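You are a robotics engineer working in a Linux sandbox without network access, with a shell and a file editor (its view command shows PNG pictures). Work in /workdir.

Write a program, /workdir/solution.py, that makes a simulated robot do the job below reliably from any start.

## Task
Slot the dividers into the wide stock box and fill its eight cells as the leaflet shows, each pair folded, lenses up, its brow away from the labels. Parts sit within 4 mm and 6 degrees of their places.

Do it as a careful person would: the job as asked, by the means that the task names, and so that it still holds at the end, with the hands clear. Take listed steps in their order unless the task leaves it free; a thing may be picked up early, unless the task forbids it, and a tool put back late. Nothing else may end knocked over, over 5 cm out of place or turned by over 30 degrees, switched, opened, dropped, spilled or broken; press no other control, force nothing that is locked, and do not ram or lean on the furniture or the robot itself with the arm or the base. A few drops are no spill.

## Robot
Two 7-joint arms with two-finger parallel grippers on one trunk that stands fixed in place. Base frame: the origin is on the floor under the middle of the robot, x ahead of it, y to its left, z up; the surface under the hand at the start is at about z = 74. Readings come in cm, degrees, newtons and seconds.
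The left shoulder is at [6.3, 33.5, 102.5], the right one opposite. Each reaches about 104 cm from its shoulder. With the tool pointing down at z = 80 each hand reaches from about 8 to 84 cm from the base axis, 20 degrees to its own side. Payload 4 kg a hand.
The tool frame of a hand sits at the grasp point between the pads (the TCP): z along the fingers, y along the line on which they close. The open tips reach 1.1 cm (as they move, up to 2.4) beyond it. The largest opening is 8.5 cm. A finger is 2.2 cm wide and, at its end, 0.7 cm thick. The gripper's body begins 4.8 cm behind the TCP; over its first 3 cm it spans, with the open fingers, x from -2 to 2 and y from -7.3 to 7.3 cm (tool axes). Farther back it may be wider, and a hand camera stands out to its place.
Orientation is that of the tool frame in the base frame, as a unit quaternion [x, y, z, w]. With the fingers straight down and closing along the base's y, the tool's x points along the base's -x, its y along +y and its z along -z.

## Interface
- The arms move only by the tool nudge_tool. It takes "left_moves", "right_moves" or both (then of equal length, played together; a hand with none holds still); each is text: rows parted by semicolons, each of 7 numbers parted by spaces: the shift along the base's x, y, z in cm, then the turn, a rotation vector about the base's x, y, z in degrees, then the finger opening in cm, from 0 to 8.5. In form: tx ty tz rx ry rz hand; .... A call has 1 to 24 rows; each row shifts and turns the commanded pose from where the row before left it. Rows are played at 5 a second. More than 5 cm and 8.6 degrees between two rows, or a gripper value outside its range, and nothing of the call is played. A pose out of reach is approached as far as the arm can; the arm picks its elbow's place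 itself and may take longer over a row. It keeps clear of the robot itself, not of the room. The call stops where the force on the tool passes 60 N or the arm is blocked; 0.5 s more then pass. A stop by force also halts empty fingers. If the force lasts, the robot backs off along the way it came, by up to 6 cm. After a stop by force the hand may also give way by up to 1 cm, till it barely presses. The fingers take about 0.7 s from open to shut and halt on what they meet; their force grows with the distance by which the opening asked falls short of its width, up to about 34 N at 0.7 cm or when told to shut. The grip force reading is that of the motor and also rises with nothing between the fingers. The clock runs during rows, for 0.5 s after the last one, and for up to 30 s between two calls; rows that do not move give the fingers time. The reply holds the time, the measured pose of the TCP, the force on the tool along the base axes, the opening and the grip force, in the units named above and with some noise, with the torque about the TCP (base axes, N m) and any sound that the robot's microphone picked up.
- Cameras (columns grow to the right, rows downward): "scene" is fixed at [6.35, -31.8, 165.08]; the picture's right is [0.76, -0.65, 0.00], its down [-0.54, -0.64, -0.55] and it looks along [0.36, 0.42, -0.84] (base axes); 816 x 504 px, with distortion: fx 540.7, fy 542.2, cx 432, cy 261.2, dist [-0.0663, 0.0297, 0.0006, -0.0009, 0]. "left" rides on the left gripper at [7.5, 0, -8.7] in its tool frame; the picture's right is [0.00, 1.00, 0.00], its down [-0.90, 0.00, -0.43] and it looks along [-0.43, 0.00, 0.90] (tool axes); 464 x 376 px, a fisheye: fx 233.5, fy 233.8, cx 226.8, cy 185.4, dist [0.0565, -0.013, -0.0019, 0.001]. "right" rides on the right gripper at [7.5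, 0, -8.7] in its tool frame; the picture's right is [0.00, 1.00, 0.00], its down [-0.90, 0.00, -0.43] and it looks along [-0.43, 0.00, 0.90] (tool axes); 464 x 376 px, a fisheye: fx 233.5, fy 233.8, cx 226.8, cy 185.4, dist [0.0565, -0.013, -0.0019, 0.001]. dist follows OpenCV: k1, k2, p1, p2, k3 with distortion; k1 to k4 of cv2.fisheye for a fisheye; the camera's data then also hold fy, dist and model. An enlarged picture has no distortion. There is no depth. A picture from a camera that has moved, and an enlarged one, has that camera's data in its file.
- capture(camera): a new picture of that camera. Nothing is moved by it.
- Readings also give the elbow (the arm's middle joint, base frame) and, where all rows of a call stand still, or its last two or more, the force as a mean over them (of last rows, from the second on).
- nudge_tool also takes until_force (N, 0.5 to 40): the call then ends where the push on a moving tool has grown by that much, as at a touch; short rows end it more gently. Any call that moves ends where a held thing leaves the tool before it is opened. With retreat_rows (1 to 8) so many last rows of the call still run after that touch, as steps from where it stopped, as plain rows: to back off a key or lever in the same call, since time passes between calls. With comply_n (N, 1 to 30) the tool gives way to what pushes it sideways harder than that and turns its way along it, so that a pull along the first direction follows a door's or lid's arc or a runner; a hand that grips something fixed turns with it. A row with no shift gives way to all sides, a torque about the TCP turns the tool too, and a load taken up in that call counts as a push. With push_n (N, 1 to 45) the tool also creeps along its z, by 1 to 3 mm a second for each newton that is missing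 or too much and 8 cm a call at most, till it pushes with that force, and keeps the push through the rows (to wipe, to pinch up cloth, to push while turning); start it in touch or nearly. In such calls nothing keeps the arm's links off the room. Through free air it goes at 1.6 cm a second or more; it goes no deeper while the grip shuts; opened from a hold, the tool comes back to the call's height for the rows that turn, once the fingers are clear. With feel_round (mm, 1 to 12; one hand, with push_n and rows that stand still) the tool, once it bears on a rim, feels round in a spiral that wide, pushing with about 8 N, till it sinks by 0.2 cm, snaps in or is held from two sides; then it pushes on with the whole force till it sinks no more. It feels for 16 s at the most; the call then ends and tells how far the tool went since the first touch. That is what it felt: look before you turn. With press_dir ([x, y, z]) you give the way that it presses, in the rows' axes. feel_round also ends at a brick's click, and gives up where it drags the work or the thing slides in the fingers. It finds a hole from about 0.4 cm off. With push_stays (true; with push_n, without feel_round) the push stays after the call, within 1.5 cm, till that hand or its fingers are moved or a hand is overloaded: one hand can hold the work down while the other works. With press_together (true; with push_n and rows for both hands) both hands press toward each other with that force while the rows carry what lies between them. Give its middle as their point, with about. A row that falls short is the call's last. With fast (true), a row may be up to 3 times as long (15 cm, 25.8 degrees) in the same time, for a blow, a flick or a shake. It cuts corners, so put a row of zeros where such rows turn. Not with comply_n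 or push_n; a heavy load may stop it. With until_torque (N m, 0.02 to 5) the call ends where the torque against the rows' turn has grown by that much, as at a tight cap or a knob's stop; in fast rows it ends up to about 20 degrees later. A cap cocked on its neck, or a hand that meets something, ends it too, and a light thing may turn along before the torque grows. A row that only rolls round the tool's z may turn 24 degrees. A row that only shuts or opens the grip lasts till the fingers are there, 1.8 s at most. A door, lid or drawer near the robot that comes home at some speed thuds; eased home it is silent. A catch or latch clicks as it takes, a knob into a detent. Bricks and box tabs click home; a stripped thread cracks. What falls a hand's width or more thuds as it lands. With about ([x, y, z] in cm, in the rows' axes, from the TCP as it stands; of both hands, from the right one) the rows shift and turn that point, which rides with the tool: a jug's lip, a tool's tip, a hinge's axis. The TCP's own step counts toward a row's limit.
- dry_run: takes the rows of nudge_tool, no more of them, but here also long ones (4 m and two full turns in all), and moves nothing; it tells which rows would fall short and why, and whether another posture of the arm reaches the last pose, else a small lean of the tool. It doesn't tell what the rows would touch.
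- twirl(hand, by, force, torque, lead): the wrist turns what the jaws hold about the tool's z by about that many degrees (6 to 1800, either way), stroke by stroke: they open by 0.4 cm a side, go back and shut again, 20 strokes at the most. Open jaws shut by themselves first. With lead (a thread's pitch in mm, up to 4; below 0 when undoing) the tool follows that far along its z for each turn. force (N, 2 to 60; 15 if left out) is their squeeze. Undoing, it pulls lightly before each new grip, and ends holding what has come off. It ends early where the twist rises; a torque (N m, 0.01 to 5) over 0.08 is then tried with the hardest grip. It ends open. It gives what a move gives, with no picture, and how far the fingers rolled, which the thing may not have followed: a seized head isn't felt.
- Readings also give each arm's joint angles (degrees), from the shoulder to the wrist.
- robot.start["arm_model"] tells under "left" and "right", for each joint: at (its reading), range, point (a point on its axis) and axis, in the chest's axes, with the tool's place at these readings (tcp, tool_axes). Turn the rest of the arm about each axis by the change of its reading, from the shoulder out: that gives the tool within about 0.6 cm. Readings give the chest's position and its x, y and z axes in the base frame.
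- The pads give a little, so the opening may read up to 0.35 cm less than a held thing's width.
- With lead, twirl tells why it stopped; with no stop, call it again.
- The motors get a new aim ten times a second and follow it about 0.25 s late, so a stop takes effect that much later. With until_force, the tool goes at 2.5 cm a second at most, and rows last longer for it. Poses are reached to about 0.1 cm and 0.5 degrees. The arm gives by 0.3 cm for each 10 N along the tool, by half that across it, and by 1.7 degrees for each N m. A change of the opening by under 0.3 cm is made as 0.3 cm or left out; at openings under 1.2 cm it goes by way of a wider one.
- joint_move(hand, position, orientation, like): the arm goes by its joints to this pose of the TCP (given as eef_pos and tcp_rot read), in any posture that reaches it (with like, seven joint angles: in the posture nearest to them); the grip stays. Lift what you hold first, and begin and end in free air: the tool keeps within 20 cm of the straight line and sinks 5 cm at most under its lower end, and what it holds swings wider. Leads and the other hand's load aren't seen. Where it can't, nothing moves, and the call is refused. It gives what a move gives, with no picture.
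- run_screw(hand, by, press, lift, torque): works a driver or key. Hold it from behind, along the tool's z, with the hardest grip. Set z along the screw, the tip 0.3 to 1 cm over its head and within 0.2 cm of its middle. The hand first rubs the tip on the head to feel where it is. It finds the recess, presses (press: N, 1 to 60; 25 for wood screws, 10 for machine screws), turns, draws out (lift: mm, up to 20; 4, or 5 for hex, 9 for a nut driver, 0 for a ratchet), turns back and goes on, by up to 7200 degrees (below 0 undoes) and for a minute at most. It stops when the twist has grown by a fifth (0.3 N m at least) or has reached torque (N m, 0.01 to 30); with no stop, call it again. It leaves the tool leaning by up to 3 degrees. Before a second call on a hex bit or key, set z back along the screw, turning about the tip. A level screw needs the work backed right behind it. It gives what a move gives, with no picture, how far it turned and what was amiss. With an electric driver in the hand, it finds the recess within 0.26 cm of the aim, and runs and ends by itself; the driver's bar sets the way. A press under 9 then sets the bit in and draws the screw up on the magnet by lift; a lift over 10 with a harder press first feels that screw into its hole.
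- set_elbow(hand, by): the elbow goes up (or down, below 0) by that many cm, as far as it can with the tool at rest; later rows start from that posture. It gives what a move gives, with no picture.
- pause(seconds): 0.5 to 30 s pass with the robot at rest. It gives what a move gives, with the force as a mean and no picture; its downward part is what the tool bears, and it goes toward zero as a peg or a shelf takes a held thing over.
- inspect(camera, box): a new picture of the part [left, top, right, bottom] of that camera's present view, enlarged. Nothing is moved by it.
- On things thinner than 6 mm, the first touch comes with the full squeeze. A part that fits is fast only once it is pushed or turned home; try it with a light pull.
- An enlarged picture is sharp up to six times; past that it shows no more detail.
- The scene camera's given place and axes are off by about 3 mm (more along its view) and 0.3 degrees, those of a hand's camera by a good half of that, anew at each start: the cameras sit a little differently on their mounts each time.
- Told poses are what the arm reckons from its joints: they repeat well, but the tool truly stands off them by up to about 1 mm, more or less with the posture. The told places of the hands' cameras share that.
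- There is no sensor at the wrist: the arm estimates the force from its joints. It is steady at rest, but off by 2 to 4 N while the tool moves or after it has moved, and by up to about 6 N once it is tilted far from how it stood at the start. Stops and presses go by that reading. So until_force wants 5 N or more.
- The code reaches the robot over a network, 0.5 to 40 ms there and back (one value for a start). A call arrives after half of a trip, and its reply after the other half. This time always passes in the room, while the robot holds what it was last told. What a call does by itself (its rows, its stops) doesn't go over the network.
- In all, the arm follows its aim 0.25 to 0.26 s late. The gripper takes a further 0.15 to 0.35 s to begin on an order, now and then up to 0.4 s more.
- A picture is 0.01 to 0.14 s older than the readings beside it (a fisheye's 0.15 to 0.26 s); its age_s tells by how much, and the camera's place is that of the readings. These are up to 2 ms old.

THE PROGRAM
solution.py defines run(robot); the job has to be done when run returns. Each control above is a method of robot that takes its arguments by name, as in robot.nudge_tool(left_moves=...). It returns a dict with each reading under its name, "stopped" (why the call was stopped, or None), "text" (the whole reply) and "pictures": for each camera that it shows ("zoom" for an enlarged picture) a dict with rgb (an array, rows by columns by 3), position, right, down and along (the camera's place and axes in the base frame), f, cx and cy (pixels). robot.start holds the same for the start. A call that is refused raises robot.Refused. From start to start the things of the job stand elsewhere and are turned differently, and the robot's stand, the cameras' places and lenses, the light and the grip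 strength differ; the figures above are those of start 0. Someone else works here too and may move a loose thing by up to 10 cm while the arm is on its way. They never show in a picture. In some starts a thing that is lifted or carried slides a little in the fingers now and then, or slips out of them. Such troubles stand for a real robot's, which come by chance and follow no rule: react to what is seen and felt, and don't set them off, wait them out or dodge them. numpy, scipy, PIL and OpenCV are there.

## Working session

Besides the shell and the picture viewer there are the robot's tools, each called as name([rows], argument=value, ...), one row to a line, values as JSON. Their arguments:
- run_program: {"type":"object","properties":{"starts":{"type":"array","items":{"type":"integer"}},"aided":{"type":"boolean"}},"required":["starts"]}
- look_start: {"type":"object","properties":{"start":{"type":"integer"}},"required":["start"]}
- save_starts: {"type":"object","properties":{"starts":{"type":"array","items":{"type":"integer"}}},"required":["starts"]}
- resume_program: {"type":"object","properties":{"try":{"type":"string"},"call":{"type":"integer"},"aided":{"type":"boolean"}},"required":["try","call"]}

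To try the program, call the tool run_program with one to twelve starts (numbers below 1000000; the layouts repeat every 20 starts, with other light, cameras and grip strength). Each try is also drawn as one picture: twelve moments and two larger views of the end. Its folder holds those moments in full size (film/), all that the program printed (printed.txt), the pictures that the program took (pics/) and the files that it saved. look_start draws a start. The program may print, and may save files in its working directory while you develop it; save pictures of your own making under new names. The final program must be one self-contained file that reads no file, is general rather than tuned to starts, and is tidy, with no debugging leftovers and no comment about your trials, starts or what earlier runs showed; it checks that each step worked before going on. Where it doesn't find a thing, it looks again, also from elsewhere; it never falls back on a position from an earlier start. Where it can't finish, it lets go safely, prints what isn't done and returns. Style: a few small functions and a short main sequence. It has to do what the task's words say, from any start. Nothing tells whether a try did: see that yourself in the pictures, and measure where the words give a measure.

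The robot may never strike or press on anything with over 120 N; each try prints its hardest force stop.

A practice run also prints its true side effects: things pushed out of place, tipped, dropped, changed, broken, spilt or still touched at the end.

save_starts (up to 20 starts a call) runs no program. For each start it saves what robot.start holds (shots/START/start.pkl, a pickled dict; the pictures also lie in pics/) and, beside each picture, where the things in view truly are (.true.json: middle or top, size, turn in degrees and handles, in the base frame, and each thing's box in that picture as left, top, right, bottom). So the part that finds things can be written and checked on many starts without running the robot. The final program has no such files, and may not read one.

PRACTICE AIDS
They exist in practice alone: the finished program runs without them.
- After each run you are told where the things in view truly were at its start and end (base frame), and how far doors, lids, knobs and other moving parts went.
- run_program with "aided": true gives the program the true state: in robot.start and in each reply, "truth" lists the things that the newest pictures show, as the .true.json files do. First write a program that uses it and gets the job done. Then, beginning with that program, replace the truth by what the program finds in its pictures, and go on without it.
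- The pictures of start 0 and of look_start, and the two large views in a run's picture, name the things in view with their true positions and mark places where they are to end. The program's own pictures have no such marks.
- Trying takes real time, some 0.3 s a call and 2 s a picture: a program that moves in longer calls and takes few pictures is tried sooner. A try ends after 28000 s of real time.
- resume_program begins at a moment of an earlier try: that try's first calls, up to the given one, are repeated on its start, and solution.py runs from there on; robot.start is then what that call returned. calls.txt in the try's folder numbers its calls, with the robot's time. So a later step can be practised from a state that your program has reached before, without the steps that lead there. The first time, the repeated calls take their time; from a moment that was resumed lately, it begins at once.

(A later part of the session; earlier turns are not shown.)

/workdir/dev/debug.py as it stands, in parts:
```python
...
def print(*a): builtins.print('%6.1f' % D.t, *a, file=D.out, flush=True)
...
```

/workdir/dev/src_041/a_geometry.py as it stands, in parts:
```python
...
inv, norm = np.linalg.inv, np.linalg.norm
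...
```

run_program(starts=[210,211,212,213,214,215,216,217,218,219], aided=false)

```text
start 210: the program ran to its end; ended at 542 s after 409 calls; force stops 0; side effects: none; picture: runs/042_start210/film.png
truly, at the start (base frame, cm): brown divider middle [48.0, -39.7, 77.0], turned 0.0 degrees; white divider middle [60.1, -1.3, 77.0], turned -90.0 degrees; brown divider middle [48.0, -43.2, 77.0], turned 0.0 degrees; white divider middle [63.2, -1.3, 77.0], turned -90.0 degrees; brown divider middle [48.0, -46.7, 77.0], turned 0.0 degrees; white divider middle [66.3, -1.3, 77.0], turned -90.0 degrees; red sunglasses middle [62.3, -28.1, 76.2], turned -94.0 degrees; yellow sunglasses middle [37.4, 25.5, 76.2], turned -94.0 degrees; green sunglasses middle [45.7, -28.1, 76.2], turned -96.0 degrees; blue sunglasses middle [54.0, 25.5, 76.2], turned -96.0 degrees; red reading glasses middle [71.9, 25.0, 75.3], turned 37.0 degrees; yellow reading glasses middle [54.1, -28.1, 76.2], turned -88.0 degrees; green reading glasses middle [45.8, 25.5, 76.2], turned -88.0 degrees; blue reading glasses middle [37.5, -28.1, 76.2], turned -85.0 degrees; right temple arm middle [46.3, 26.1, 75.7], turned to 87.6 degrees (shut 88.0, open 0.0); left temple arm middle [46.3, 25.1, 75.1], turned to 85.0 degrees (shut 85.0, open 0.0)
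truly, at the end (base frame, cm): brown divider middle [45.2, 14.5, 77.4], turned -1.0 degrees; white divider middle [39.1, -0.3, 77.4], turned -90.0 degrees; brown divider middle [45.1, -0.4, 77.4], turned -1.0 degrees; white divider middle [45.1, -0.4, 77.4], turned -91.0 degrees; brown divider middle [44.9, -15.3, 77.4], turned -1.0 degrees; white divider middle [51.0, -0.5, 77.4], turned -91.0 degrees; red sunglasses middle [36.2, 7.1, 76.6], turned -90.0 degrees; yellow sunglasses middle [42.0, 6.9, 76.6], turned -91.0 degrees; green sunglasses middle [48.1, 6.9, 76.6], turned -90.0 degrees; blue sunglasses middle [54.0, 6.9, 76.6], turned -90.0 degrees; red reading glasses middle [36.0, -7.8, 76.6], turned -90.0 degrees; yellow reading glasses middle [42.0, -7.8, 76.6], turned -91.0 degrees; green reading glasses middle [47.8, -7.9, 76.6], turned -90.0 degrees; blue reading glasses middle [53.8, -8.0, 76.6], turned -91.0 degrees; right temple arm middle [37.0, 7.6, 76.1], turned to 87.6 degrees (shut 88.0, open 0.0); left temple arm middle [42.5, -8.3, 75.5], turned to 85.0 degrees (shut 85.0, open 0.0)
truly, parts that move: right temple arm turns from 88 (shut) to 0 (open) degrees: 87.6 at the start, 87.5 to 87.7 on the way, 87.6 at the end; left temple arm turns from 85 (shut) to 0 (open) degrees: 85 at the start, 84.8 to 85 on the way, 85 at the end; right temple arm turns from 88 (shut) to 0 (open) degrees: 87.6 at the start, 87.6 to 87.6 on the way, 87.6 at the end; right temple arm turns from 88 (shut) to 0 (open) degrees: 87.6 at the start, 87.6 to 87.6 on the way, 87.6 at the end; right temple arm turns from 88 (shut) to 0 (open) degrees: 87.6 at the start, 87.6 to 87.6 on the way, 87.6 at the end; left temple arm turns from 85 (shut) to 0 (open) degrees: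 85 at the start, 85 to 85 on the way, 85 at the end; left temple arm turns from 85 (shut) to 0 (open) degrees: 85 at the start, 85 to 85 on the way, 85 at the end; right temple arm turns from 88 (shut) to 0 (open) degrees: 87.6 at the start, 87.6 to 87.6 on the way, 87.6 at the end
yellow sunglasses: it has moved
Done: all dividers and pairs are in place.

start 211: the program ran to its end; ended at 551 s after 408 calls; force stops 0; side effects: none; picture: runs/042_start211/film.png
truly, at the start (base frame, cm): brown divider middle [58.0, -24.7, 77.0], turned 0.0 degrees; white divider middle [70.1, 13.7, 77.0], turned -90.0 degrees; brown divider middle [58.0, -28.2, 77.0], turned 0.0 degrees; white divider middle [73.2, 13.7, 77.0], turned -90.0 degrees; brown divider middle [58.0, -31.7, 77.0], turned 0.0 degrees; white divider middle [76.3, 13.7, 77.0], turned -90.0 degrees; red sunglasses middle [72.3, -13.1, 76.2], turned -94.0 degrees; yellow sunglasses middle [47.4, 40.5, 76.2], turned -94.0 degrees; green sunglasses middle [55.7, -13.1, 76.2], turned -96.0 degrees; blue sunglasses middle [64.0, 40.5, 76.2], turned -96.0 degrees; red reading glasses middle [82.7, 38.0, 75.3], turned 11.0 degrees; yellow reading glasses middle [64.1, -13.1, 76.2], turned -88.0 degrees; green reading glasses middle [55.8, 40.5, 76.2], turned -88.0 degrees; blue reading glasses middle [47.5, -13.1, 76.2], turned -85.0 degrees; right temple arm middle [56.3, 41.1, 75.7], turned to 87.6 degrees (shut 88.0, open 0.0); left temple arm middle [56.3, 40.1, 75.1], turned to 85.0 degrees (shut 85.0, open 0.0)
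truly, at the end (base frame, cm): brown divider middle [55.2, 28.1, 77.4], turned -1.0 degrees; white divider middle [49.1, 13.3, 77.4], turned -91.0 degrees; brown divider middle [55.0, 13.2, 77.4], turned -1.0 degrees; white divider middle [55.0, 13.2, 77.4], turned -91.0 degrees; brown divider middle [54.8, -1.7, 77.4], turned -1.0 degrees; white divider middle [60.9, 13.2, 77.4], turned -91.0 degrees; red sunglasses middle [46.5, 20.7, 76.6], turned -91.0 degrees; yellow sunglasses middle [52.1, 20.6, 76.6], turned -91.0 degrees; green sunglasses middle [58.2, 20.6, 76.6], turned -91.0 degrees; blue sunglasses middle [64.0, 20.5, 76.6], turned -91.0 degrees; red reading glasses middle [45.9, 5.7, 76.6], turned -90.0 degrees; yellow reading glasses middle [52.1, 5.7, 76.6], turned -90.0 degrees; green reading glasses middle [57.9, 5.6, 76.6], turned -91.0 degrees; blue reading glasses middle [63.9, 5.6, 76.6], turned -90.0 degrees; left temple arm middle [46.4, 5.3, 75.5], turned to 85.0 degrees (shut 85.0, open 0.0); right temple arm middle [46.4, 6.3, 76.1], turned to 87.6 degrees (shut 88.0, open 0.0)
truly, parts that move: right temple arm turns from 88 (shut) to 0 (open) degrees: 87.6 at the start, 87.5 to 87.7 on the way, 87.6 at the end; left temple arm turns from 85 (shut) to 0 (open) degrees: 85 at the start, 80.4 to 85 on the way, 85 at the end; right temple arm turns from 88 (shut) to 0 (open) degrees: 87.6 at the start, 87.6 to 87.6 on the way, 87.6 at the end; right temple arm turns from 88 (shut) to 0 (open) degrees: 87.6 at the start, 87.6 to 87.6 on the way, 87.6 at the end; right temple arm turns from 88 (shut) to 0 (open) degrees: 87.6 at the start, 87.6 to 87.6 on the way, 87.6 at the end; right temple arm turns from 88 (shut) to 0 (open) degrees: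 87.6 at the start, 87.6 to 87.6 on the way, 87.6 at the end; left temple arm turns from 85 (shut) to 0 (open) degrees: 85 at the start, 85 to 85 on the way, 85 at the end; left temple arm turns from 85 (shut) to 0 (open) degrees: 85 at the start, 85 to 85 on the way, 85 at the end
Done: all dividers and pairs are in place.

start 212: the program ran to its end; ended at 534 s after 405 calls; force stops 0; side effects: none; picture: runs/042_start212/film.png
truly, at the start (base frame, cm): brown divider middle [43.0, -34.7, 77.0], turned 0.0 degrees; white divider middle [55.1, 3.7, 77.0], turned -90.0 degrees; brown divider middle [43.0, -38.2, 77.0], turned 0.0 degrees; white divider middle [58.2, 3.7, 77.0], turned -90.0 degrees; brown divider middle [43.0, -41.7, 77.0], turned 0.0 degrees; white divider middle [61.3, 3.7, 77.0], turned -90.0 degrees; red sunglasses middle [57.3, -23.1, 76.2], turned -94.0 degrees; yellow sunglasses middle [32.4, 30.5, 76.2], turned -94.0 degrees; green sunglasses middle [40.7, -23.1, 76.2], turned -96.0 degrees; blue sunglasses middle [49.0, 30.5, 76.2], turned -96.0 degrees; red reading glasses middle [57.4, 30.5, 76.2], turned -85.0 degrees; yellow reading glasses middle [49.1, -23.1, 76.2], turned -88.0 degrees; green reading glasses middle [40.8, 30.5, 76.2], turned -88.0 degrees; blue reading glasses middle [32.5, -23.1, 76.2], turned -85.0 degrees; right temple arm middle [49.6, -22.5, 75.7], turned to 87.6 degrees (shut 88.0, open 0.0); left temple arm middle [49.6, -23.5, 75.1], turned to 85.0 degrees (shut 85.0, open 0.0)
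truly, at the end (base frame, cm): brown divider middle [39.6, 18.3, 77.4], turned 0.0 degrees; white divider middle [33.8, 3.4, 77.4], turned -90.0 degrees; brown divider middle [39.7, 3.4, 77.4], turned 0.0 degrees; white divider middle [39.7, 3.5, 77.4], turned -90.0 degrees; brown divider middle [39.7, -11.4, 77.4], turned 0.0 degrees; white divider middle [45.6, 3.5, 77.4], turned -90.0 degrees; red sunglasses middle [30.8, 10.8, 76.6], turned -90.0 degrees; yellow sunglasses middle [36.5, 10.9, 76.6], turned -89.0 degrees; green sunglasses middle [42.5, 10.8, 76.6], turned -90.0 degrees; blue sunglasses middle [48.4, 10.9, 76.6], turned -90.0 degrees; red reading glasses middle [30.8, -4.0, 76.6], turned -89.0 degrees; yellow reading glasses middle [36.8, -4.0, 76.6], turned -90.0 degrees; green reading glasses middle [42.6, -4.0, 76.6], turned -90.0 degrees; blue reading glasses middle [48.5, -3.9, 76.6], turned -90.0 degrees; right temple arm middle [37.3, 11.4, 76.1], turned to 87.6 degrees (shut 88.0, open 0.0); right temple arm middle [43.3, 11.3, 76.1], turned to 87.6 degrees (shut 88.0, open 0.0)
truly, parts that move: right temple arm turns from 88 (shut) to 0 (open) degrees: 87.6 at the start, 87.5 to 87.7 on the way, 87.6 at the end; left temple arm turns from 85 (shut) to 0 (open) degrees: 85 at the start, 84.9 to 85 on the way, 85 at the end; right temple arm turns from 88 (shut) to 0 (open) degrees: 87.6 at the start, 87.6 to 87.6 on the way, 87.6 at the end; right temple arm turns from 88 (shut) to 0 (open) degrees: 87.6 at the start, 87.6 to 87.6 on the way, 87.6 at the end; right temple arm turns from 88 (shut) to 0 (open) degrees: 87.6 at the start, 87.6 to 87.6 on the way, 87.6 at the end; right temple arm turns from 88 (shut) to 0 (open) degrees: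 87.6 at the start, 87.6 to 87.6 on the way, 87.6 at the end; left temple arm turns from 85 (shut) to 0 (open) degrees: 85 at the start, 85 to 85 on the way, 85 at the end; left temple arm turns from 85 (shut) to 0 (open) degrees: 85 at the start, 85 to 85 on the way, 85 at the end
yellow sunglasses: it has moved
Done: all dividers and pairs are in place.

start 213: the program ran to its end; ended at 520 s after 397 calls; force stops 0; side effects: none; picture: runs/042_start213/film.png
truly, at the start (base frame, cm): brown divider middle [48.0, -39.7, 77.0], turned 0.0 degrees; white divider middle [60.1, -1.3, 77.0], turned -90.0 degrees; brown divider middle [48.0, -43.2, 77.0], turned 0.0 degrees; white divider middle [63.2, -1.3, 77.0], turned -90.0 degrees; brown divider middle [48.0, -46.7, 77.0], turned 0.0 degrees; white divider middle [66.3, -1.3, 77.0], turned -90.0 degrees; red sunglasses middle [62.3, -28.1, 76.2], turned -94.0 degrees; yellow sunglasses middle [37.4, 25.5, 76.2], turned -94.0 degrees; green sunglasses middle [45.7, -28.1, 76.2], turned -96.0 degrees; blue sunglasses middle [54.0, 25.5, 76.2], turned -96.0 degrees; red reading glasses middle [62.4, 25.5, 76.2], turned -85.0 degrees; yellow reading glasses middle [54.1, -28.1, 76.2], turned -88.0 degrees; green reading glasses middle [45.8, 25.5, 76.2], turned -88.0 degrees; blue reading glasses middle [37.5, -28.1, 76.2], turned -85.0 degrees; left temple arm middle [46.5, -28.6, 75.1], turned to 85.0 degrees (shut 85.0, open 0.0); right temple arm middle [54.6, -27.5, 75.7], turned to 87.6 degrees (shut 88.0, open 0.0)
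truly, at the end (base frame, cm): brown divider middle [45.0, 14.6, 77.4], turned 0.0 degrees; white divider middle [39.1, -0.3, 77.4], turned -90.0 degrees; brown divider middle [45.0, -0.3, 77.4], turned 0.0 degrees; white divider middle [44.9, -0.2, 77.4], turned -90.0 degrees; brown divider middle [45.0, -15.2, 77.4], turned 0.0 degrees; white divider middle [50.9, -0.2, 77.4], turned -90.0 degrees; red sunglasses middle [36.0, 7.1, 76.6], turned -90.0 degrees; yellow sunglasses middle [42.0, 7.1, 76.6], turned -90.0 degrees; green sunglasses middle [47.9, 7.1, 76.6], turned -90.0 degrees; blue sunglasses middle [53.8, 7.1, 76.6], turned -90.0 degrees; red reading glasses middle [36.0, -7.8, 76.6], turned -90.0 degrees; yellow reading glasses middle [41.9, -7.7, 76.6], turned -90.0 degrees; green reading glasses middle [47.8, -7.8, 76.6], turned -90.0 degrees; blue reading glasses middle [53.9, -7.7, 76.6], turned -90.0 degrees; right temple arm middle [36.8, 7.6, 76.1], turned to 87.6 degrees (shut 88.0, open 0.0); left temple arm middle [36.6, -8.2, 75.5], turned to 85.0 degrees (shut 85.0, open 0.0)
truly, parts that move: left temple arm turns from 85 (shut) to 0 (open) degrees: 85 at the start, 84.9 to 85 on the way, 85 at the end; right temple arm turns from 88 (shut) to 0 (open) degrees: 87.6 at the start, 87.5 to 87.7 on the way, 87.6 at the end; right temple arm turns from 88 (shut) to 0 (open) degrees: 87.6 at the start, 87.6 to 87.6 on the way, 87.6 at the end; right temple arm turns from 88 (shut) to 0 (open) degrees: 87.6 at the start, 87.6 to 87.6 on the way, 87.6 at the end; right temple arm turns from 88 (shut) to 0 (open) degrees: 87.6 at the start, 87.6 to 87.6 on the way, 87.6 at the end; right temple arm turns from 88 (shut) to 0 (open) degrees: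 87.6 at the start, 87.6 to 87.6 on the way, 87.6 at the end; left temple arm turns from 85 (shut) to 0 (open) degrees: 85 at the start, 85 to 85 on the way, 85 at the end; left temple arm turns from 85 (shut) to 0 (open) degrees: 85 at the start, 85 to 85 on the way, 85 at the end
Done: all dividers and pairs are in place.

start 214: the program ran to its end; ended at 566 s after 421 calls; force stops 0; side effects: none; picture: runs/042_start214/film.png
truly, at the start (base frame, cm): brown divider middle [38.0, -34.7, 77.0], turned 0.0 degrees; white divider middle [50.1, 3.7, 77.0], turned -90.0 degrees; brown divider middle [38.0, -38.2, 77.0], turned 0.0 degrees; white divider middle [53.2, 3.7, 77.0], turned -90.0 degrees; brown divider middle [38.0, -41.7, 77.0], turned 0.0 degrees; white divider middle [56.3, 3.7, 77.0], turned -90.0 degrees; red sunglasses middle [52.3, -23.1, 76.2], turned -94.0 degrees; yellow sunglasses middle [27.4, 30.5, 76.2], turned -94.0 degrees; green sunglasses middle [35.7, -23.1, 76.2], turned -96.0 degrees; blue sunglasses middle [44.0, 30.5, 76.2], turned -96.0 degrees; red reading glasses middle [52.4, 30.5, 76.2], turned -85.0 degrees; yellow reading glasses middle [44.1, -23.1, 76.2], turned -88.0 degrees; green reading glasses middle [35.8, 30.5, 76.2], turned -88.0 degrees; blue reading glasses middle [27.5, -23.1, 76.2], turned -85.0 degrees; right temple arm middle [52.8, 31.1, 75.7], turned to 87.6 degrees (shut 88.0, open 0.0); left temple arm middle [52.9, 30.1, 75.1], turned to 85.0 degrees (shut 85.0, open 0.0)
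truly, at the end (base frame, cm): brown divider middle [34.7, 17.9, 77.4], turned 0.0 degrees; white divider middle [28.8, 3.0, 77.4], turned -90.0 degrees; brown divider middle [34.7, 3.0, 77.4], turned 0.0 degrees; white divider middle [34.7, 3.0, 77.4], turned -90.0 degrees; brown divider middle [34.7, -11.8, 77.4], turned 0.0 degrees; white divider middle [40.6, 3.0, 77.4], turned -90.0 degrees; red sunglasses middle [25.9, 10.4, 76.6], turned -90.0 degrees; yellow sunglasses middle [31.8, 10.2, 76.6], turned -89.0 degrees; green sunglasses middle [37.7, 10.3, 76.6], turned -91.0 degrees; blue sunglasses middle [43.7, 10.3, 76.6], turned -90.0 degrees; red reading glasses middle [25.9, -4.4, 76.6], turned -90.0 degrees; yellow reading glasses middle [31.8, -4.4, 76.6], turned -89.0 degrees; green reading glasses middle [37.6, -4.5, 76.6], turned -89.0 degrees; blue reading glasses middle [43.6, -4.6, 76.6], turned -91.0 degrees; right temple arm middle [38.5, 10.8, 76.1], turned to 87.6 degrees (shut 88.0, open 0.0); right temple arm middle [44.5, 10.9, 76.1], turned to 87.6 degrees (shut 88.0, open 0.0)
truly, parts that move: right temple arm turns from 88 (shut) to 0 (open) degrees: 87.6 at the start, 87.5 to 87.7 on the way, 87.6 at the end; left temple arm turns from 85 (shut) to 0 (open) degrees: 85 at the start, 84.9 to 85 on the way, 85 at the end; right temple arm turns from 88 (shut) to 0 (open) degrees: 87.6 at the start, 87.6 to 87.6 on the way, 87.6 at the end; right temple arm turns from 88 (shut) to 0 (open) degrees: 87.6 at the start, 87.6 to 87.6 on the way, 87.6 at the end; right temple arm turns from 88 (shut) to 0 (open) degrees: 87.6 at the start, 87.6 to 87.6 on the way, 87.6 at the end; left temple arm turns from 85 (shut) to 0 (open) degrees: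 85 at the start, 85 to 85 on the way, 85 at the end; left temple arm turns from 85 (shut) to 0 (open) degrees: 85 at the start, 85 to 85 on the way, 85 at the end; right temple arm turns from 88 (shut) to 0 (open) degrees: 87.6 at the start, 87.6 to 87.6 on the way, 87.6 at the end
blue reading glasses: it has moved
Done: all dividers and pairs are in place.

start 215: the program ran to its end; ended at 527 s after 399 calls; force stops 0; side effects: none; picture: runs/042_start215/film.png
truly, at the start (base frame, cm): brown divider middle [59.9, -44.4, 77.0], turned 12.0 degrees; white divider middle [63.8, -4.3, 77.0], turned -78.0 degrees; brown divider middle [60.7, -47.8, 77.0], turned 12.0 degrees; white divider middle [66.8, -3.7, 77.0], turned -78.0 degrees; brown divider middle [61.4, -51.2, 77.0], turned 12.0 degrees; white divider middle [69.8, -3.0, 77.0], turned -78.0 degrees; red sunglasses middle [71.5, -30.1, 76.2], turned -82.0 degrees; yellow sunglasses middle [36.0, 17.2, 76.2], turned -82.0 degrees; green sunglasses middle [55.3, -33.5, 76.2], turned -84.0 degrees; blue sunglasses middle [52.2, 20.6, 76.2], turned -84.0 degrees; red reading glasses middle [72.7, 21.4, 75.3], turned -109.0 degrees; yellow reading glasses middle [63.4, -31.8, 76.2], turned -76.0 degrees; green reading glasses middle [44.2, 18.9, 76.2], turned -76.0 degrees; blue reading glasses middle [47.2, -35.2, 76.2], turned -73.0 degrees; right temple arm middle [44.5, 19.6, 75.7], turned to 87.6 degrees (shut 88.0, open 0.0); left temple arm middle [44.8, 18.6, 75.1], turned to 85.0 degrees (shut 85.0, open 0.0)
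truly, at the end (base frame, cm): brown divider middle [46.0, 8.1, 77.4], turned 11.0 degrees; white divider middle [43.0, -7.6, 77.4], turned -79.0 degrees; brown divider middle [48.8, -6.5, 77.4], turned 11.0 degrees; white divider middle [48.7, -6.5, 77.4], turned -79.0 degrees; brown divider middle [51.5, -21.1, 77.4], turned 11.0 degrees; white divider middle [54.5, -5.3, 77.4], turned -79.0 degrees; red sunglasses middle [38.6, -0.8, 76.6], turned -79.0 degrees; yellow sunglasses middle [44.7, 0.4, 76.6], turned -76.0 degrees; green sunglasses middle [50.3, 1.4, 76.6], turned -80.0 degrees; blue sunglasses middle [55.9, 2.4, 76.6], turned -79.0 degrees; red reading glasses middle [41.3, -15.6, 76.6], turned -79.0 degrees; yellow reading glasses middle [47.3, -14.4, 76.6], turned -79.0 degrees; green reading glasses middle [53.0, -13.4, 76.6], turned -78.0 degrees; blue reading glasses middle [58.8, -12.1, 76.6], turned -79.0 degrees; right temple arm middle [45.3, 1.1, 76.1], turned to 87.6 degrees (shut 88.0, open 0.0); right temple arm middle [51.0, 2.1, 76.1], turned to 87.6 degrees (shut 88.0, open 0.0)
truly, parts that move: right temple arm turns from 88 (shut) to 0 (open) degrees: 87.6 at the start, 87.5 to 87.7 on the way, 87.6 at the end; left temple arm turns from 85 (shut) to 0 (open) degrees: 85 at the start, 84.8 to 85 on the way, 85 at the end; right temple arm turns from 88 (shut) to 0 (open) degrees: 87.6 at the start, 87.6 to 87.6 on the way, 87.6 at the end; right temple arm turns from 88 (shut) to 0 (open) degrees: 87.6 at the start, 87.6 to 87.6 on the way, 87.6 at the end; right temple arm turns from 88 (shut) to 0 (open) degrees: 87.6 at the start, 87.6 to 87.6 on the way, 87.6 at the end; left temple arm turns from 85 (shut) to 0 (open) degrees: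 85 at the start, 85 to 85 on the way, 85 at the end; left temple arm turns from 85 (shut) to 0 (open) degrees: 85 at the start, 85 to 85 on the way, 85 at the end; right temple arm turns from 88 (shut) to 0 (open) degrees: 87.6 at the start, 87.6 to 87.6 on the way, 87.6 at the end
Done: all dividers and pairs are in place.

start 216: the program ran to its end; ended at 529 s after 393 calls; force stops 0; side effects: none; picture: runs/042_start216/film.png
truly, at the start (base frame, cm): brown divider middle [58.0, -34.7, 77.0], turned 0.0 degrees; white divider middle [70.1, 3.7, 77.0], turned -90.0 degrees; brown divider middle [58.0, -38.2, 77.0], turned 0.0 degrees; white divider middle [73.2, 3.7, 77.0], turned -90.0 degrees; brown divider middle [58.0, -41.7, 77.0], turned 0.0 degrees; white divider middle [76.3, 3.7, 77.0], turned -90.0 degrees; red sunglasses middle [72.3, -23.1, 76.2], turned -94.0 degrees; yellow sunglasses middle [47.4, 30.5, 76.2], turned -94.0 degrees; green sunglasses middle [55.7, -23.1, 76.2], turned -96.0 degrees; blue sunglasses middle [64.0, 30.5, 76.2], turned -96.0 degrees; red reading glasses middle [72.4, 30.5, 76.2], turned -85.0 degrees; yellow reading glasses middle [64.1, -23.1, 76.2], turned -88.0 degrees; green reading glasses middle [55.8, 30.5, 76.2], turned -88.0 degrees; blue reading glasses middle [47.5, -23.1, 76.2], turned -85.0 degrees; right temple arm middle [56.2, 31.1, 75.7], turned to 87.6 degrees (shut 88.0, open 0.0); right temple arm middle [47.9, -22.5, 75.7], turned to 87.6 degrees (shut 88.0, open 0.0)
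truly, at the end (base frame, cm): brown divider middle [55.1, 18.2, 77.4], turned -1.0 degrees; white divider middle [49.0, 3.5, 77.4], turned -91.0 degrees; brown divider middle [54.8, 3.4, 77.4], turned -1.0 degrees; white divider middle [54.9, 3.4, 77.4], turned -91.0 degrees; brown divider middle [54.7, -11.5, 77.4], turned -1.0 degrees; white divider middle [60.8, 3.3, 77.4], turned -91.0 degrees; red sunglasses middle [46.2, 10.9, 76.6], turned -92.0 degrees; yellow sunglasses middle [52.0, 10.7, 76.6], turned -92.0 degrees; green sunglasses middle [57.9, 10.7, 76.6], turned -92.0 degrees; blue sunglasses middle [63.8, 10.5, 76.6], turned -92.0 degrees; red reading glasses middle [45.8, -4.0, 76.6], turned -91.0 degrees; yellow reading glasses middle [51.8, -4.0, 76.6], turned -92.0 degrees; green reading glasses middle [57.7, -4.2, 76.6], turned -91.0 degrees; blue reading glasses middle [63.5, -4.2, 76.6], turned -92.0 degrees; left temple arm middle [46.3, -4.5, 75.5], turned to 85.0 degrees (shut 85.0, open 0.0); right temple arm middle [46.4, -3.5, 76.1], turned to 87.6 degrees (shut 88.0, open 0.0)
truly, parts that move: right temple arm turns from 88 (shut) to 0 (open) degrees: 87.6 at the start, 87.6 to 87.6 on the way, 87.6 at the end; right temple arm turns from 88 (shut) to 0 (open) degrees: 87.6 at the start, 87.6 to 87.6 on the way, 87.6 at the end; right temple arm turns from 88 (shut) to 0 (open) degrees: 87.6 at the start, 87.5 to 87.7 on the way, 87.6 at the end; left temple arm turns from 85 (shut) to 0 (open) degrees: 85 at the start, 84.8 to 85 on the way, 85 at the end; right temple arm turns from 88 (shut) to 0 (open) degrees: 87.6 at the start, 87.6 to 87.6 on the way, 87.6 at the end; right temple arm turns from 88 (shut) to 0 (open) degrees: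 87.6 at the start, 87.6 to 87.6 on the way, 87.6 at the end; right temple arm turns from 88 (shut) to 0 (open) degrees: 87.6 at the start, 87.6 to 87.6 on the way, 87.6 at the end; left temple arm turns from 85 (shut) to 0 (open) degrees: 85 at the start, 85 to 85 on the way, 85 at the end
Done: all dividers and pairs are in place.

start 217: the program ran to its end; ended at 593 s after 440 calls; force stops 0; side effects: none; picture: runs/042_start217/film.png
truly, at the start (base frame, cm): brown divider middle [48.0, -39.7, 77.0], turned 0.0 degrees; white divider middle [60.1, -1.3, 77.0], turned -90.0 degrees; brown divider middle [48.0, -43.2, 77.0], turned 0.0 degrees; white divider middle [63.2, -1.3, 77.0], turned -90.0 degrees; brown divider middle [48.0, -46.7, 77.0], turned 0.0 degrees; white divider middle [66.3, -1.3, 77.0], turned -90.0 degrees; red sunglasses middle [62.3, -28.1, 76.2], turned -94.0 degrees; yellow sunglasses middle [37.4, 25.5, 76.2], turned -94.0 degrees; green sunglasses middle [45.7, -28.1, 76.2], turned -96.0 degrees; blue sunglasses middle [54.0, 25.5, 76.2], turned -96.0 degrees; red reading glasses middle [71.0, 31.4, 75.5], turned -104.0 degrees; yellow reading glasses middle [54.1, -28.1, 76.2], turned -88.0 degrees; green reading glasses middle [45.8, 25.5, 76.2], turned -88.0 degrees; blue reading glasses middle [37.5, -28.1, 76.2], turned -85.0 degrees; right temple arm middle [54.6, -27.5, 75.7], turned to 87.6 degrees (shut 88.0, open 0.0); left temple arm middle [54.6, -28.5, 75.1], turned to 85.0 degrees (shut 85.0, open 0.0)
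truly, at the end (base frame, cm): brown divider middle [45.3, 14.4, 77.4], turned 0.0 degrees; white divider middle [39.4, -0.5, 77.4], turned -90.0 degrees; brown divider middle [45.3, -0.5, 77.4], turned 0.0 degrees; white divider middle [45.3, -0.5, 77.4], turned -90.0 degrees; brown divider middle [45.4, -15.4, 77.4], turned 0.0 degrees; white divider middle [51.3, -0.5, 77.4], turned -90.0 degrees; red sunglasses middle [36.5, 6.9, 76.6], turned -90.0 degrees; yellow sunglasses middle [42.4, 6.8, 76.6], turned -89.0 degrees; green sunglasses middle [48.3, 7.0, 76.6], turned -89.0 degrees; blue sunglasses middle [54.2, 6.8, 76.6], turned -89.0 degrees; red reading glasses middle [36.5, -8.1, 76.6], turned -90.0 degrees; yellow reading glasses middle [42.5, -8.0, 76.6], turned -90.0 degrees; green reading glasses middle [48.3, -8.0, 76.6], turned -90.0 degrees; blue reading glasses middle [54.3, -7.8, 76.6], turned -90.0 degrees; right temple arm middle [37.3, 7.5, 76.1], turned to 87.6 degrees (shut 88.0, open 0.0); left temple arm middle [37.0, -8.5, 75.5], turned to 85.0 degrees (shut 85.0, open 0.0)
truly, parts that move: right temple arm turns from 88 (shut) to 0 (open) degrees: 87.6 at the start, 87.5 to 87.7 on the way, 87.6 at the end; left temple arm turns from 85 (shut) to 0 (open) degrees: 85 at the start, 84.9 to 85 on the way, 85 at the end; right temple arm turns from 88 (shut) to 0 (open) degrees: 87.6 at the start, 87.6 to 87.6 on the way, 87.6 at the end; right temple arm turns from 88 (shut) to 0 (open) degrees: 87.6 at the start, 87.6 to 87.6 on the way, 87.6 at the end; right temple arm turns from 88 (shut) to 0 (open) degrees: 87.6 at the start, 87.6 to 87.6 on the way, 87.6 at the end; left temple arm turns from 85 (shut) to 0 (open) degrees: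 85 at the start, 85 to 85 on the way, 85 at the end; left temple arm turns from 85 (shut) to 0 (open) degrees: 85 at the start, 85 to 85 on the way, 85 at the end; right temple arm turns from 88 (shut) to 0 (open) degrees: 87.6 at the start, 87.6 to 87.6 on the way, 87.6 at the end
blue sunglasses: it has moved
Done: all dividers and pairs are in place.

start 218: the program ran to its end; ended at 622 s after 434 calls; force stops 0; side effects: none; picture: runs/042_start218/film.png
truly, at the start (base frame, cm): brown divider middle [43.0, -29.7, 77.0], turned 0.0 degrees; white divider middle [55.1, 8.7, 77.0], turned -90.0 degrees; brown divider middle [43.0, -33.2, 77.0], turned 0.0 degrees; white divider middle [58.2, 8.7, 77.0], turned -90.0 degrees; brown divider middle [43.0, -36.7, 77.0], turned 0.0 degrees; white divider middle [61.3, 8.7, 77.0], turned -90.0 degrees; red sunglasses middle [57.3, -18.1, 76.2], turned -94.0 degrees; yellow sunglasses middle [32.4, 35.5, 76.2], turned -94.0 degrees; green sunglasses middle [40.7, -18.1, 76.2], turned -96.0 degrees; blue sunglasses middle [49.0, 35.5, 76.2], turned -96.0 degrees; red reading glasses middle [65.9, 36.5, 75.6], turned -130.0 degrees; yellow reading glasses middle [49.1, -18.1, 76.2], turned -88.0 degrees; green reading glasses middle [40.8, 35.5, 76.2], turned -88.0 degrees; blue reading glasses middle [32.5, -18.1, 76.2], turned -85.0 degrees; right temple arm middle [41.3, 36.1, 75.7], turned to 87.6 degrees (shut 88.0, open 0.0); left temple arm middle [41.3, 35.1, 75.1], turned to 85.0 degrees (shut 85.0, open 0.0)
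truly, at the end (base frame, cm): brown divider middle [39.6, 23.3, 77.4], turned 0.0 degrees; white divider middle [33.8, 8.4, 77.4], turned -90.0 degrees; brown divider middle [39.7, 8.4, 77.4], turned 0.0 degrees; white divider middle [39.7, 8.4, 77.4], turned -90.0 degrees; brown divider middle [39.8, -6.5, 77.4], turned 0.0 degrees; white divider middle [45.6, 8.5, 77.4], turned -89.0 degrees; red sunglasses middle [30.9, 15.8, 76.6], turned -89.0 degrees; yellow sunglasses middle [36.7, 15.9, 76.6], turned -90.0 degrees; green sunglasses middle [42.6, 15.8, 76.6], turned -89.0 degrees; blue sunglasses middle [48.6, 15.9, 76.6], turned -89.0 degrees; red reading glasses middle [31.2, 0.8, 76.6], turned -89.0 degrees; yellow reading glasses middle [36.7, 1.0, 76.6], turned -90.0 degrees; green reading glasses middle [42.7, 1.0, 76.6], turned -89.0 degrees; blue reading glasses middle [48.6, 1.0, 76.6], turned -89.0 degrees; right temple arm middle [37.5, 16.5, 76.1], turned to 87.6 degrees (shut 88.0, open 0.0); left temple arm middle [37.3, 0.6, 75.5], turned to 85.0 degrees (shut 85.0, open 0.0)
truly, parts that move: right temple arm turns from 88 (shut) to 0 (open) degrees: 87.6 at the start, 87.5 to 87.7 on the way, 87.6 at the end; left temple arm turns from 85 (shut) to 0 (open) degrees: 85 at the start, 84.8 to 85 on the way, 85 at the end; right temple arm turns from 88 (shut) to 0 (open) degrees: 87.6 at the start, 87.6 to 87.6 on the way, 87.6 at the end; right temple arm turns from 88 (shut) to 0 (open) degrees: 87.6 at the start, 87.6 to 87.6 on the way, 87.6 at the end; right temple arm turns from 88 (shut) to 0 (open) degrees: 87.6 at the start, 87.6 to 87.6 on the way, 87.6 at the end; left temple arm turns from 85 (shut) to 0 (open) degrees: 85 at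 the start, 85 to 85 on the way, 85 at the end; left temple arm turns from 85 (shut) to 0 (open) degrees: 85 at the start, 85 to 85 on the way, 85 at the end; right temple arm turns from 88 (shut) to 0 (open) degrees: 87.6 at the start, 87.6 to 87.6 on the way, 87.6 at the end
middle white divider: it did not go down
Done: all dividers and pairs are in place.

start 219: the program ran to its end; ended at 531 s after 393 calls; force stops 0; side effects: none; picture: runs/042_start219/film.png
truly, at the start (base frame, cm): brown divider middle [53.0, -29.7, 77.0], turned 0.0 degrees; white divider middle [65.1, 8.7, 77.0], turned -90.0 degrees; brown divider middle [53.0, -33.2, 77.0], turned 0.0 degrees; white divider middle [68.2, 8.7, 77.0], turned -90.0 degrees; brown divider middle [53.0, -36.7, 77.0], turned 0.0 degrees; white divider middle [71.3, 8.7, 77.0], turned -90.0 degrees; red sunglasses middle [67.3, -18.1, 76.2], turned -94.0 degrees; yellow sunglasses middle [42.4, 35.5, 76.2], turned -94.0 degrees; green sunglasses middle [50.7, -18.1, 76.2], turned -96.0 degrees; blue sunglasses middle [59.0, 35.5, 76.2], turned -96.0 degrees; red reading glasses middle [67.4, 35.5, 76.2], turned -85.0 degrees; yellow reading glasses middle [59.1, -18.1, 76.2], turned -88.0 degrees; green reading glasses middle [50.8, 35.5, 76.2], turned -88.0 degrees; blue reading glasses middle [42.5, -18.1, 76.2], turned -85.0 degrees; right temple arm middle [51.3, 36.1, 75.7], turned to 87.6 degrees (shut 88.0, open 0.0); left temple arm middle [51.3, 35.1, 75.1], turned to 85.0 degrees (shut 85.0, open 0.0)
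truly, at the end (base frame, cm): brown divider middle [49.9, 24.4, 77.4], turned -1.0 degrees; white divider middle [43.7, 9.6, 77.4], turned -91.0 degrees; brown divider middle [49.6, 9.5, 77.4], turned -1.0 degrees; white divider middle [49.6, 9.5, 77.4], turned -91.0 degrees; brown divider middle [49.4, -5.4, 77.4], turned -1.0 degrees; white divider middle [55.5, 9.4, 77.4], turned -91.0 degrees; red sunglasses middle [40.9, 17.0, 76.6], turned -91.0 degrees; yellow sunglasses middle [46.7, 16.9, 76.6], turned -92.0 degrees; green sunglasses middle [52.7, 16.7, 76.6], turned -91.0 degrees; blue sunglasses middle [58.6, 16.6, 76.6], turned -92.0 degrees; red reading glasses middle [40.7, 2.1, 76.6], turned -91.0 degrees; yellow reading glasses middle [46.5, 2.1, 76.6], turned -91.0 degrees; green reading glasses middle [52.3, 1.8, 76.6], turned -92.0 degrees; blue reading glasses middle [58.4, 1.9, 76.6], turned -91.0 degrees; right temple arm middle [41.7, 17.5, 76.1], turned to 87.6 degrees (shut 88.0, open 0.0); left temple arm middle [41.2, 1.7, 75.5], turned to 85.0 degrees (shut 85.0, open 0.0)
truly, parts that move: right temple arm turns from 88 (shut) to 0 (open) degrees: 87.6 at the start, 87.5 to 87.7 on the way, 87.6 at the end; left temple arm turns from 85 (shut) to 0 (open) degrees: 85 at the start, 84.9 to 85 on the way, 85 at the end; right temple arm turns from 88 (shut) to 0 (open) degrees: 87.6 at the start, 87.6 to 87.6 on the way, 87.6 at the end; right temple arm turns from 88 (shut) to 0 (open) degrees: 87.6 at the start, 87.6 to 87.6 on the way, 87.6 at the end; right temple arm turns from 88 (shut) to 0 (open) degrees: 87.6 at the start, 87.6 to 87.6 on the way, 87.6 at the end; right temple arm turns from 88 (shut) to 0 (open) degrees: 87.6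 at the start, 87.6 to 87.6 on the way, 87.6 at the end; left temple arm turns from 85 (shut) to 0 (open) degrees: 85 at the start, 85 to 85 on the way, 85 at the end; left temple arm turns from 85 (shut) to 0 (open) degrees: 85 at the start, 85 to 85 on the way, 85 at the end
Done: all dividers and pairs are in place.
```

```bash
mkdir -p /workdir/dev && cd /workdir && cat > dev/measure042.py <<'EOF'
import numpy as np
# order: brown L, white near, brown M, white M, brown R, white far, sun red, yellow, green, blue, reading red, yellow, green, blue
E = {
210: [(45.2,14.5,-1),(39.1,-0.3,-90),(45.1,-0.4,-1),(45.1,-0.4,-91),(44.9,-15.3,-1),(51.0,-0.5,-91),(36.2,7.1,-90),(42.0,6.9,-91),(48.1,6.9,-90),(54.0,6.9,-90),(36.0,-7.8,-90),(42.0,-7.8,-91),(47.8,-7.9,-90),(53.8,-8.0,-91)],
211: [(55.2,28.1,-1),(49.1,13.3,-91),(55.0,13.2,-1),(55.0,13.2,-91),(54.8,-1.7,-1),(60.9,13.2,-91),(46.5,20.7,-91),(52.1,20.6,-91),(58.2,20.6,-91),(64.0,20.5,-91),(45.9,5.7,-90),(52.1,5.7,-90),(57.9,5.6,-91),(63.9,5.6,-90)],
212: [(39.6,18.3,0),(33.8,3.4,-90),(39.7,3.4,0),(39.7,3.5,-90),(39.7,-11.4,0),(45.6,3.5,-90),(30.8,10.8,-90),(36.5,10.9,-89),(42.5,10.8,-90),(48.4,10.9,-90),(30.8,-4.0,-89),(36.8,-4.0,-90),(42.6,-4.0,-90),(48.5,-3.9,-90)],
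213: [(45.0,14.6,0),(39.1,-0.3,-90),(45.0,-0.3,0),(44.9,-0.2,-90),(45.0,-15.2,0),(50.9,-0.2,-90),(36.0,7.1,-90),(42.0,7.1,-90),(47.9,7.1,-90),(53.8,7.1,-90),(36.0,-7.8,-90),(41.9,-7.7,-90),(47.8,-7.8,-90),(53.9,-7.7,-90)],
214: [(34.7,17.9,0),(28.8,3.0,-90),(34.7,3.0,0),(34.7,3.0,-90),(34.7,-11.8,0),(40.6,3.0,-90),(25.9,10.4,-90),(31.8,10.2,-89),(37.7,10.3,-91),(43.7,10.3,-90),(25.9,-4.4,-90),(31.8,-4.4,-89),(37.6,-4.5,-89),(43.6,-4.6,-91)],
215: [(46.0,8.1,11),(43.0,-7.6,-79),(48.8,-6.5,11),(48.7,-6.5,-79),(51.5,-21.1,11),(54.5,-5.3,-79),(38.6,-0.8,-79),(44.7,0.4,-76),(50.3,1.4,-80),(55.9,2.4,-79),(41.3,-15.6,-79),(47.3,-14.4,-79),(53.0,-13.4,-78),(58.8,-12.1,-79)],
216: [(55.1,18.2,-1),(49.0,3.5,-91),(54.8,3.4,-1),(54.9,3.4,-91),(54.7,-11.5,-1),(60.8,3.3,-91),(46.2,10.9,-92),(52.0,10.7,-92),(57.9,10.7,-92),(63.8,10.5,-92),(45.8,-4.0,-91),(51.8,-4.0,-92),(57.7,-4.2,-91),(63.5,-4.2,-92)],
217: [(45.3,14.4,0),(39.4,-0.5,-90),(45.3,-0.5,0),(45.3,-0.5,-90),(45.4,-15.4,0),(51.3,-0.5,-90),(36.5,6.9,-90),(42.4,6.8,-89),(48.3,7.0,-89),(54.2,6.8,-89),(36.5,-8.1,-90),(42.5,-8.0,-90),(48.3,-8.0,-90),(54.3,-7.8,-90)],
218: [(39.6,23.3,0),(33.8,8.4,-90),(39.7,8.4,0),(39.7,8.4,-90),(39.8,-6.5,0),(45.6,8.5,-89),(30.9,15.8,-89),(36.7,15.9,-90),(42.6,15.8,-89),(48.6,15.9,-89),(31.2,0.8,-89),(36.7,1.0,-90),(42.7,1.0,-89),(48.6,1.0,-89)],
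219: [(49.9,24.4,-1),(43.7,9.6,-91),(49.6,9.5,-1),(49.6,9.5,-91),(49.4,-5.4,-1),(55.5,9.4,-91),(40.9,17.0,-91),(46.7,16.9,-92),(52.7,16.7,-91),(58.6,16.6,-92),(40.7,2.1,-91),(46.5,2.1,-91),(52.3,1.8,-92),(58.4,1.9,-91)],
}
M = np.array([(0,14.9,0),(-5.9,0,-90),(0,0,0),(0,0,-90),(0,-14.9,0),(5.9,0,-90)] + [(x,y,-90) for y in (7.45,-7.45) for x in (-8.85,-2.95,2.95,8.85)])
for s, e in E.items():
    e = np.array(e); c = e[:6,:2].mean(0); d = e[:6,:2]-c
    a = np.arctan2((M[:6,0]*d[:,1]-M[:6,1]*d[:,0]).sum(), (M[:6,:2]*d).sum())
    R = np.array([[np.cos(a),-np.sin(a)],[np.sin(a),np.cos(a)]])
    r = (e[:,:2]-c)@R - M[:,:2]; n = np.linalg.norm(r,axis=1); y = abs(e[:,2]-np.degrees(a)-M[:,2])
    print(s, 'dividers max %.2f cm %.1f deg | pairs max %.2f cm (#%d %s) %.1f deg' % (n[:6].max(), y[:6].max(), n[6:].max(), n[6:].argmax(), r[6:][n[6:].argmax()].round(2), y[6:].max()))
EOF
python dev/measure042.py; cat runs/042_start218/printed.txt; ls runs/042_start218/pics | tail -5; ls runs/042_start218/film
```

```text
210 dividers max 0.08 cm 0.6 deg | pairs max 0.27 cm (#1 [-0.2  -0.18]) 0.6 deg
211 dividers max 0.06 cm 0.3 deg | pairs max 0.27 cm (#0 [ 0.26 -0.08]) 0.7 deg
212 dividers max 0.07 cm 0.2 deg | pairs max 0.20 cm (#1 [-0.2   0.01]) 0.8 deg
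213 dividers max 0.11 cm 0.1 deg | pairs max 0.17 cm (#6 [-0.14 -0.09]) 0.1 deg
214 dividers max 0.08 cm 0.0 deg | pairs max 0.27 cm (#1 [ 0.05 -0.27]) 1.0 deg
215 dividers max 0.09 cm 0.2 deg | pairs max 0.26 cm (#1 [0.26 0.07]) 3.2 deg
216 dividers max 0.08 cm 0.2 deg | pairs max 0.21 cm (#3 [-0.03 -0.21]) 1.2 deg
217 dividers max 0.07 cm 0.2 deg | pairs max 0.18 cm (#3 [ 0.04 -0.18]) 0.8 deg
218 dividers max 0.04 cm 0.6 deg | pairs max 0.32 cm (#4 [ 0.3  -0.11]) 0.6 deg
219 dividers max 0.03 cm 0.0 deg | pairs max 0.25 cm (#6 [-0.14 -0.2 ]) 1.0 deg
middle white divider: it did not go down
Done: all dividers and pairs are in place.
474_right.png
476_right.json
476_right.png
479_right.json
479_right.png
00_0s.png
01_30s.png
02_66s.png
03_92s.png
04_119s.png
05_157s.png
06_211s.png
07_264s.png
08_327s.png
09_405s.png
10_528s.png
11_622s.png
```

```bash
cd /workdir; head -3 runs/042_start218/calls.txt | cut -c1-250; grep -n -i -E "stop|thud|slid|left the|sound" runs/042_start218/calls.txt | cut -c1-260 | head -30; for s in 0 1 2 3 4 5 6 7 8 9; do echo -n "21$s: "; grep -c -i -E "thud|leaves|left the tool|slip" runs/042_start21$s/calls.txt; done; cat dev/brief.sh
```

```text
1 9.4 s joint_move
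2 10.5 s nudge_tool
3 17.4 s joint_move
210: 0
211: 0
212: 0
213: 0
214: 0
215: 0
216: 0
217: 0
218: 0
219: 0
#!/bin/bash
grep -v '    ends\|^left_\|^right_\|^r$\|^[a-z_]*$' /workdir/runs/$1/out.txt | cut -c1-170 | sed 's/row [0-9]* (.* hand): the force.*//; s/ box $//; s/ t: .*//'
```

View /workdir/runs/042_start218/film.png

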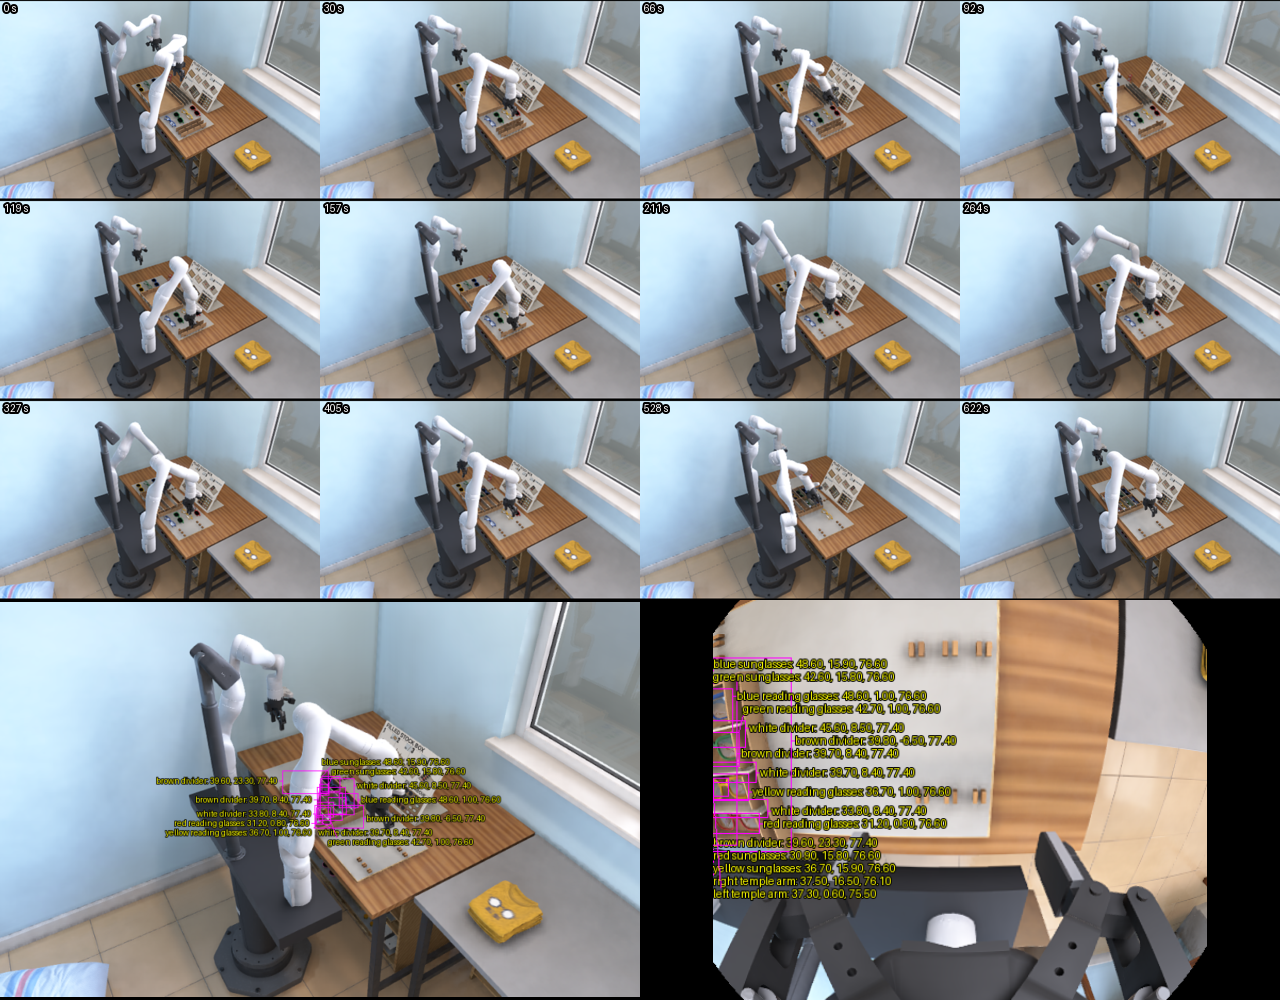

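```bash
cd /workdir; awk '$2>205 && $2<300' runs/042_start218/calls.txt | tr '\n' ';'; echo; ls runs/042_start218/pics/*.png | xargs -n1 basename | awk -F_ '$1>150 && $1<260' | tr '\n' ' '; cat runs/042_start218/pics/$(ls runs/042_start218/pics | grep left.json | tail -1)
```

```text
152 210.6 s nudge_tool;153 214.6 s nudge_tool;154 216.1 s nudge_tool;155 217.9 s nudge_tool;156 220.3 s nudge_tool;157 220.4 s capture;158 220.4 s inspect;159 220.5 s inspect;160 223.2 s nudge_tool;161 223.2 s capture;162 227.3 s nudge_tool;163 227.3 s capture;164 227.4 s inspect;165 227.5 s inspect;166 227.6 s inspect;167 229.4 s nudge_tool;168 229.4 s capture;169 232.5 s nudge_tool;170 234.3 s nudge_tool;171 236.1 s nudge_tool;172 237.6 s nudge_tool;173 239.3 s nudge_tool;174 239.4 s capture;175 239.4 s inspect;176 239.5 s inspect;177 239.6 s inspect;178 239.7 s inspect;179 239.7 s inspect;180 239.8 s inspect;181 240.8 s nudge_tool;182 246.5 s nudge_tool;183 249.8 s nudge_tool;184 251.1 s nudge_tool;185 252.3 s nudge_tool;186 254.2 s nudge_tool;187 259.0 s nudge_tool;188 260.6 s nudge_tool;189 262.1 s nudge_tool;190 263.9 s nudge_tool;191 267.1 s nudge_tool;192 267.1 s capture;193 270.9 s nudge_tool;194 271.0 s capture;195 271.0 s inspect;196 271.1 s inspect;197 271.2 s inspect;198 273.0 s nudge_tool;199 273.0 s capture;200 276.1 s nudge_tool;201 277.9 s nudge_tool;202 279.5 s nudge_tool;203 281.0 s nudge_tool;204 282.8 s nudge_tool;205 282.8 s capture;206 282.9 s inspect;207 283.0 s inspect;208 283.0 s inspect;209 283.1 s inspect;210 283.2 s inspect;211 283.3 s inspect;212 284.3 s nudge_tool;213 290.0 s nudge_tool;214 293.5 s nudge_tool;215 294.8 s nudge_tool;216 296.3 s nudge_tool;217 298.1 s nudge_tool;
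151_zoom.png 153_left.png 156_left.png 157_zoom.png 158_zoom.png 159_zoom.png 161_left.png 169_left.png 170_zoom.png 171_zoom.png 172_zoom.png 173_zoom.png 174_zoom.png 175_zoom.png 183_left.png 184_zoom.png 185_zoom.png 188_left.png 190_left.png 191_zoom.png 192_zoom.png 193_zoom.png 195_left.png 202_left.png 203_zoom.png 204_zoom.png 205_zoom.png 206_zoom.png 207_zoom.png 208_zoom.png 222_left.png 224_left.png 225_zoom.png 226_zoom.png 227_zoom.png 229_left.png 236_left.png 237_zoom.png 238_zoom.png 239_zoom.png 240_zoom.png 241_zoom.png 242_zoom.png 251_left.png 252_zoom.png 253_zoom.png 254_zoom.png 256_left.png 258_left.png 259_zoom.png {"position": [36.76, 15.88, 97.72], "right": [0.0102, -1.0, 0.0003], "down": [-0.9802, -0.01, 0.198], "along": [-0.198, -0.0023, -0.9802], "f": 233.5, "cx": 226.8, "cy": 185.4, "fy": 233.8, "dist": [0.0565, -0.013, -0.0019, 0.001], "model": "fisheye", "age_s": 0.198}
```

```bash
cd /workdir; python - <<'EOF'
from PIL import Image
d='runs/042_start218/pics/'
names=['195_left','202_left','222_left','229_left','236_left','256_left']
ims=[Image.open(d+n+'.png').convert('RGB') for n in names]
w,h=ims[0].size
M=Image.new('RGB',(3*w,2*h))
for i,im in enumerate(ims): M.paste(im,((i%3)*w,(i//3)*h))
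M.save('dev/m218.png')
EOF
```

```text
(no output)
```

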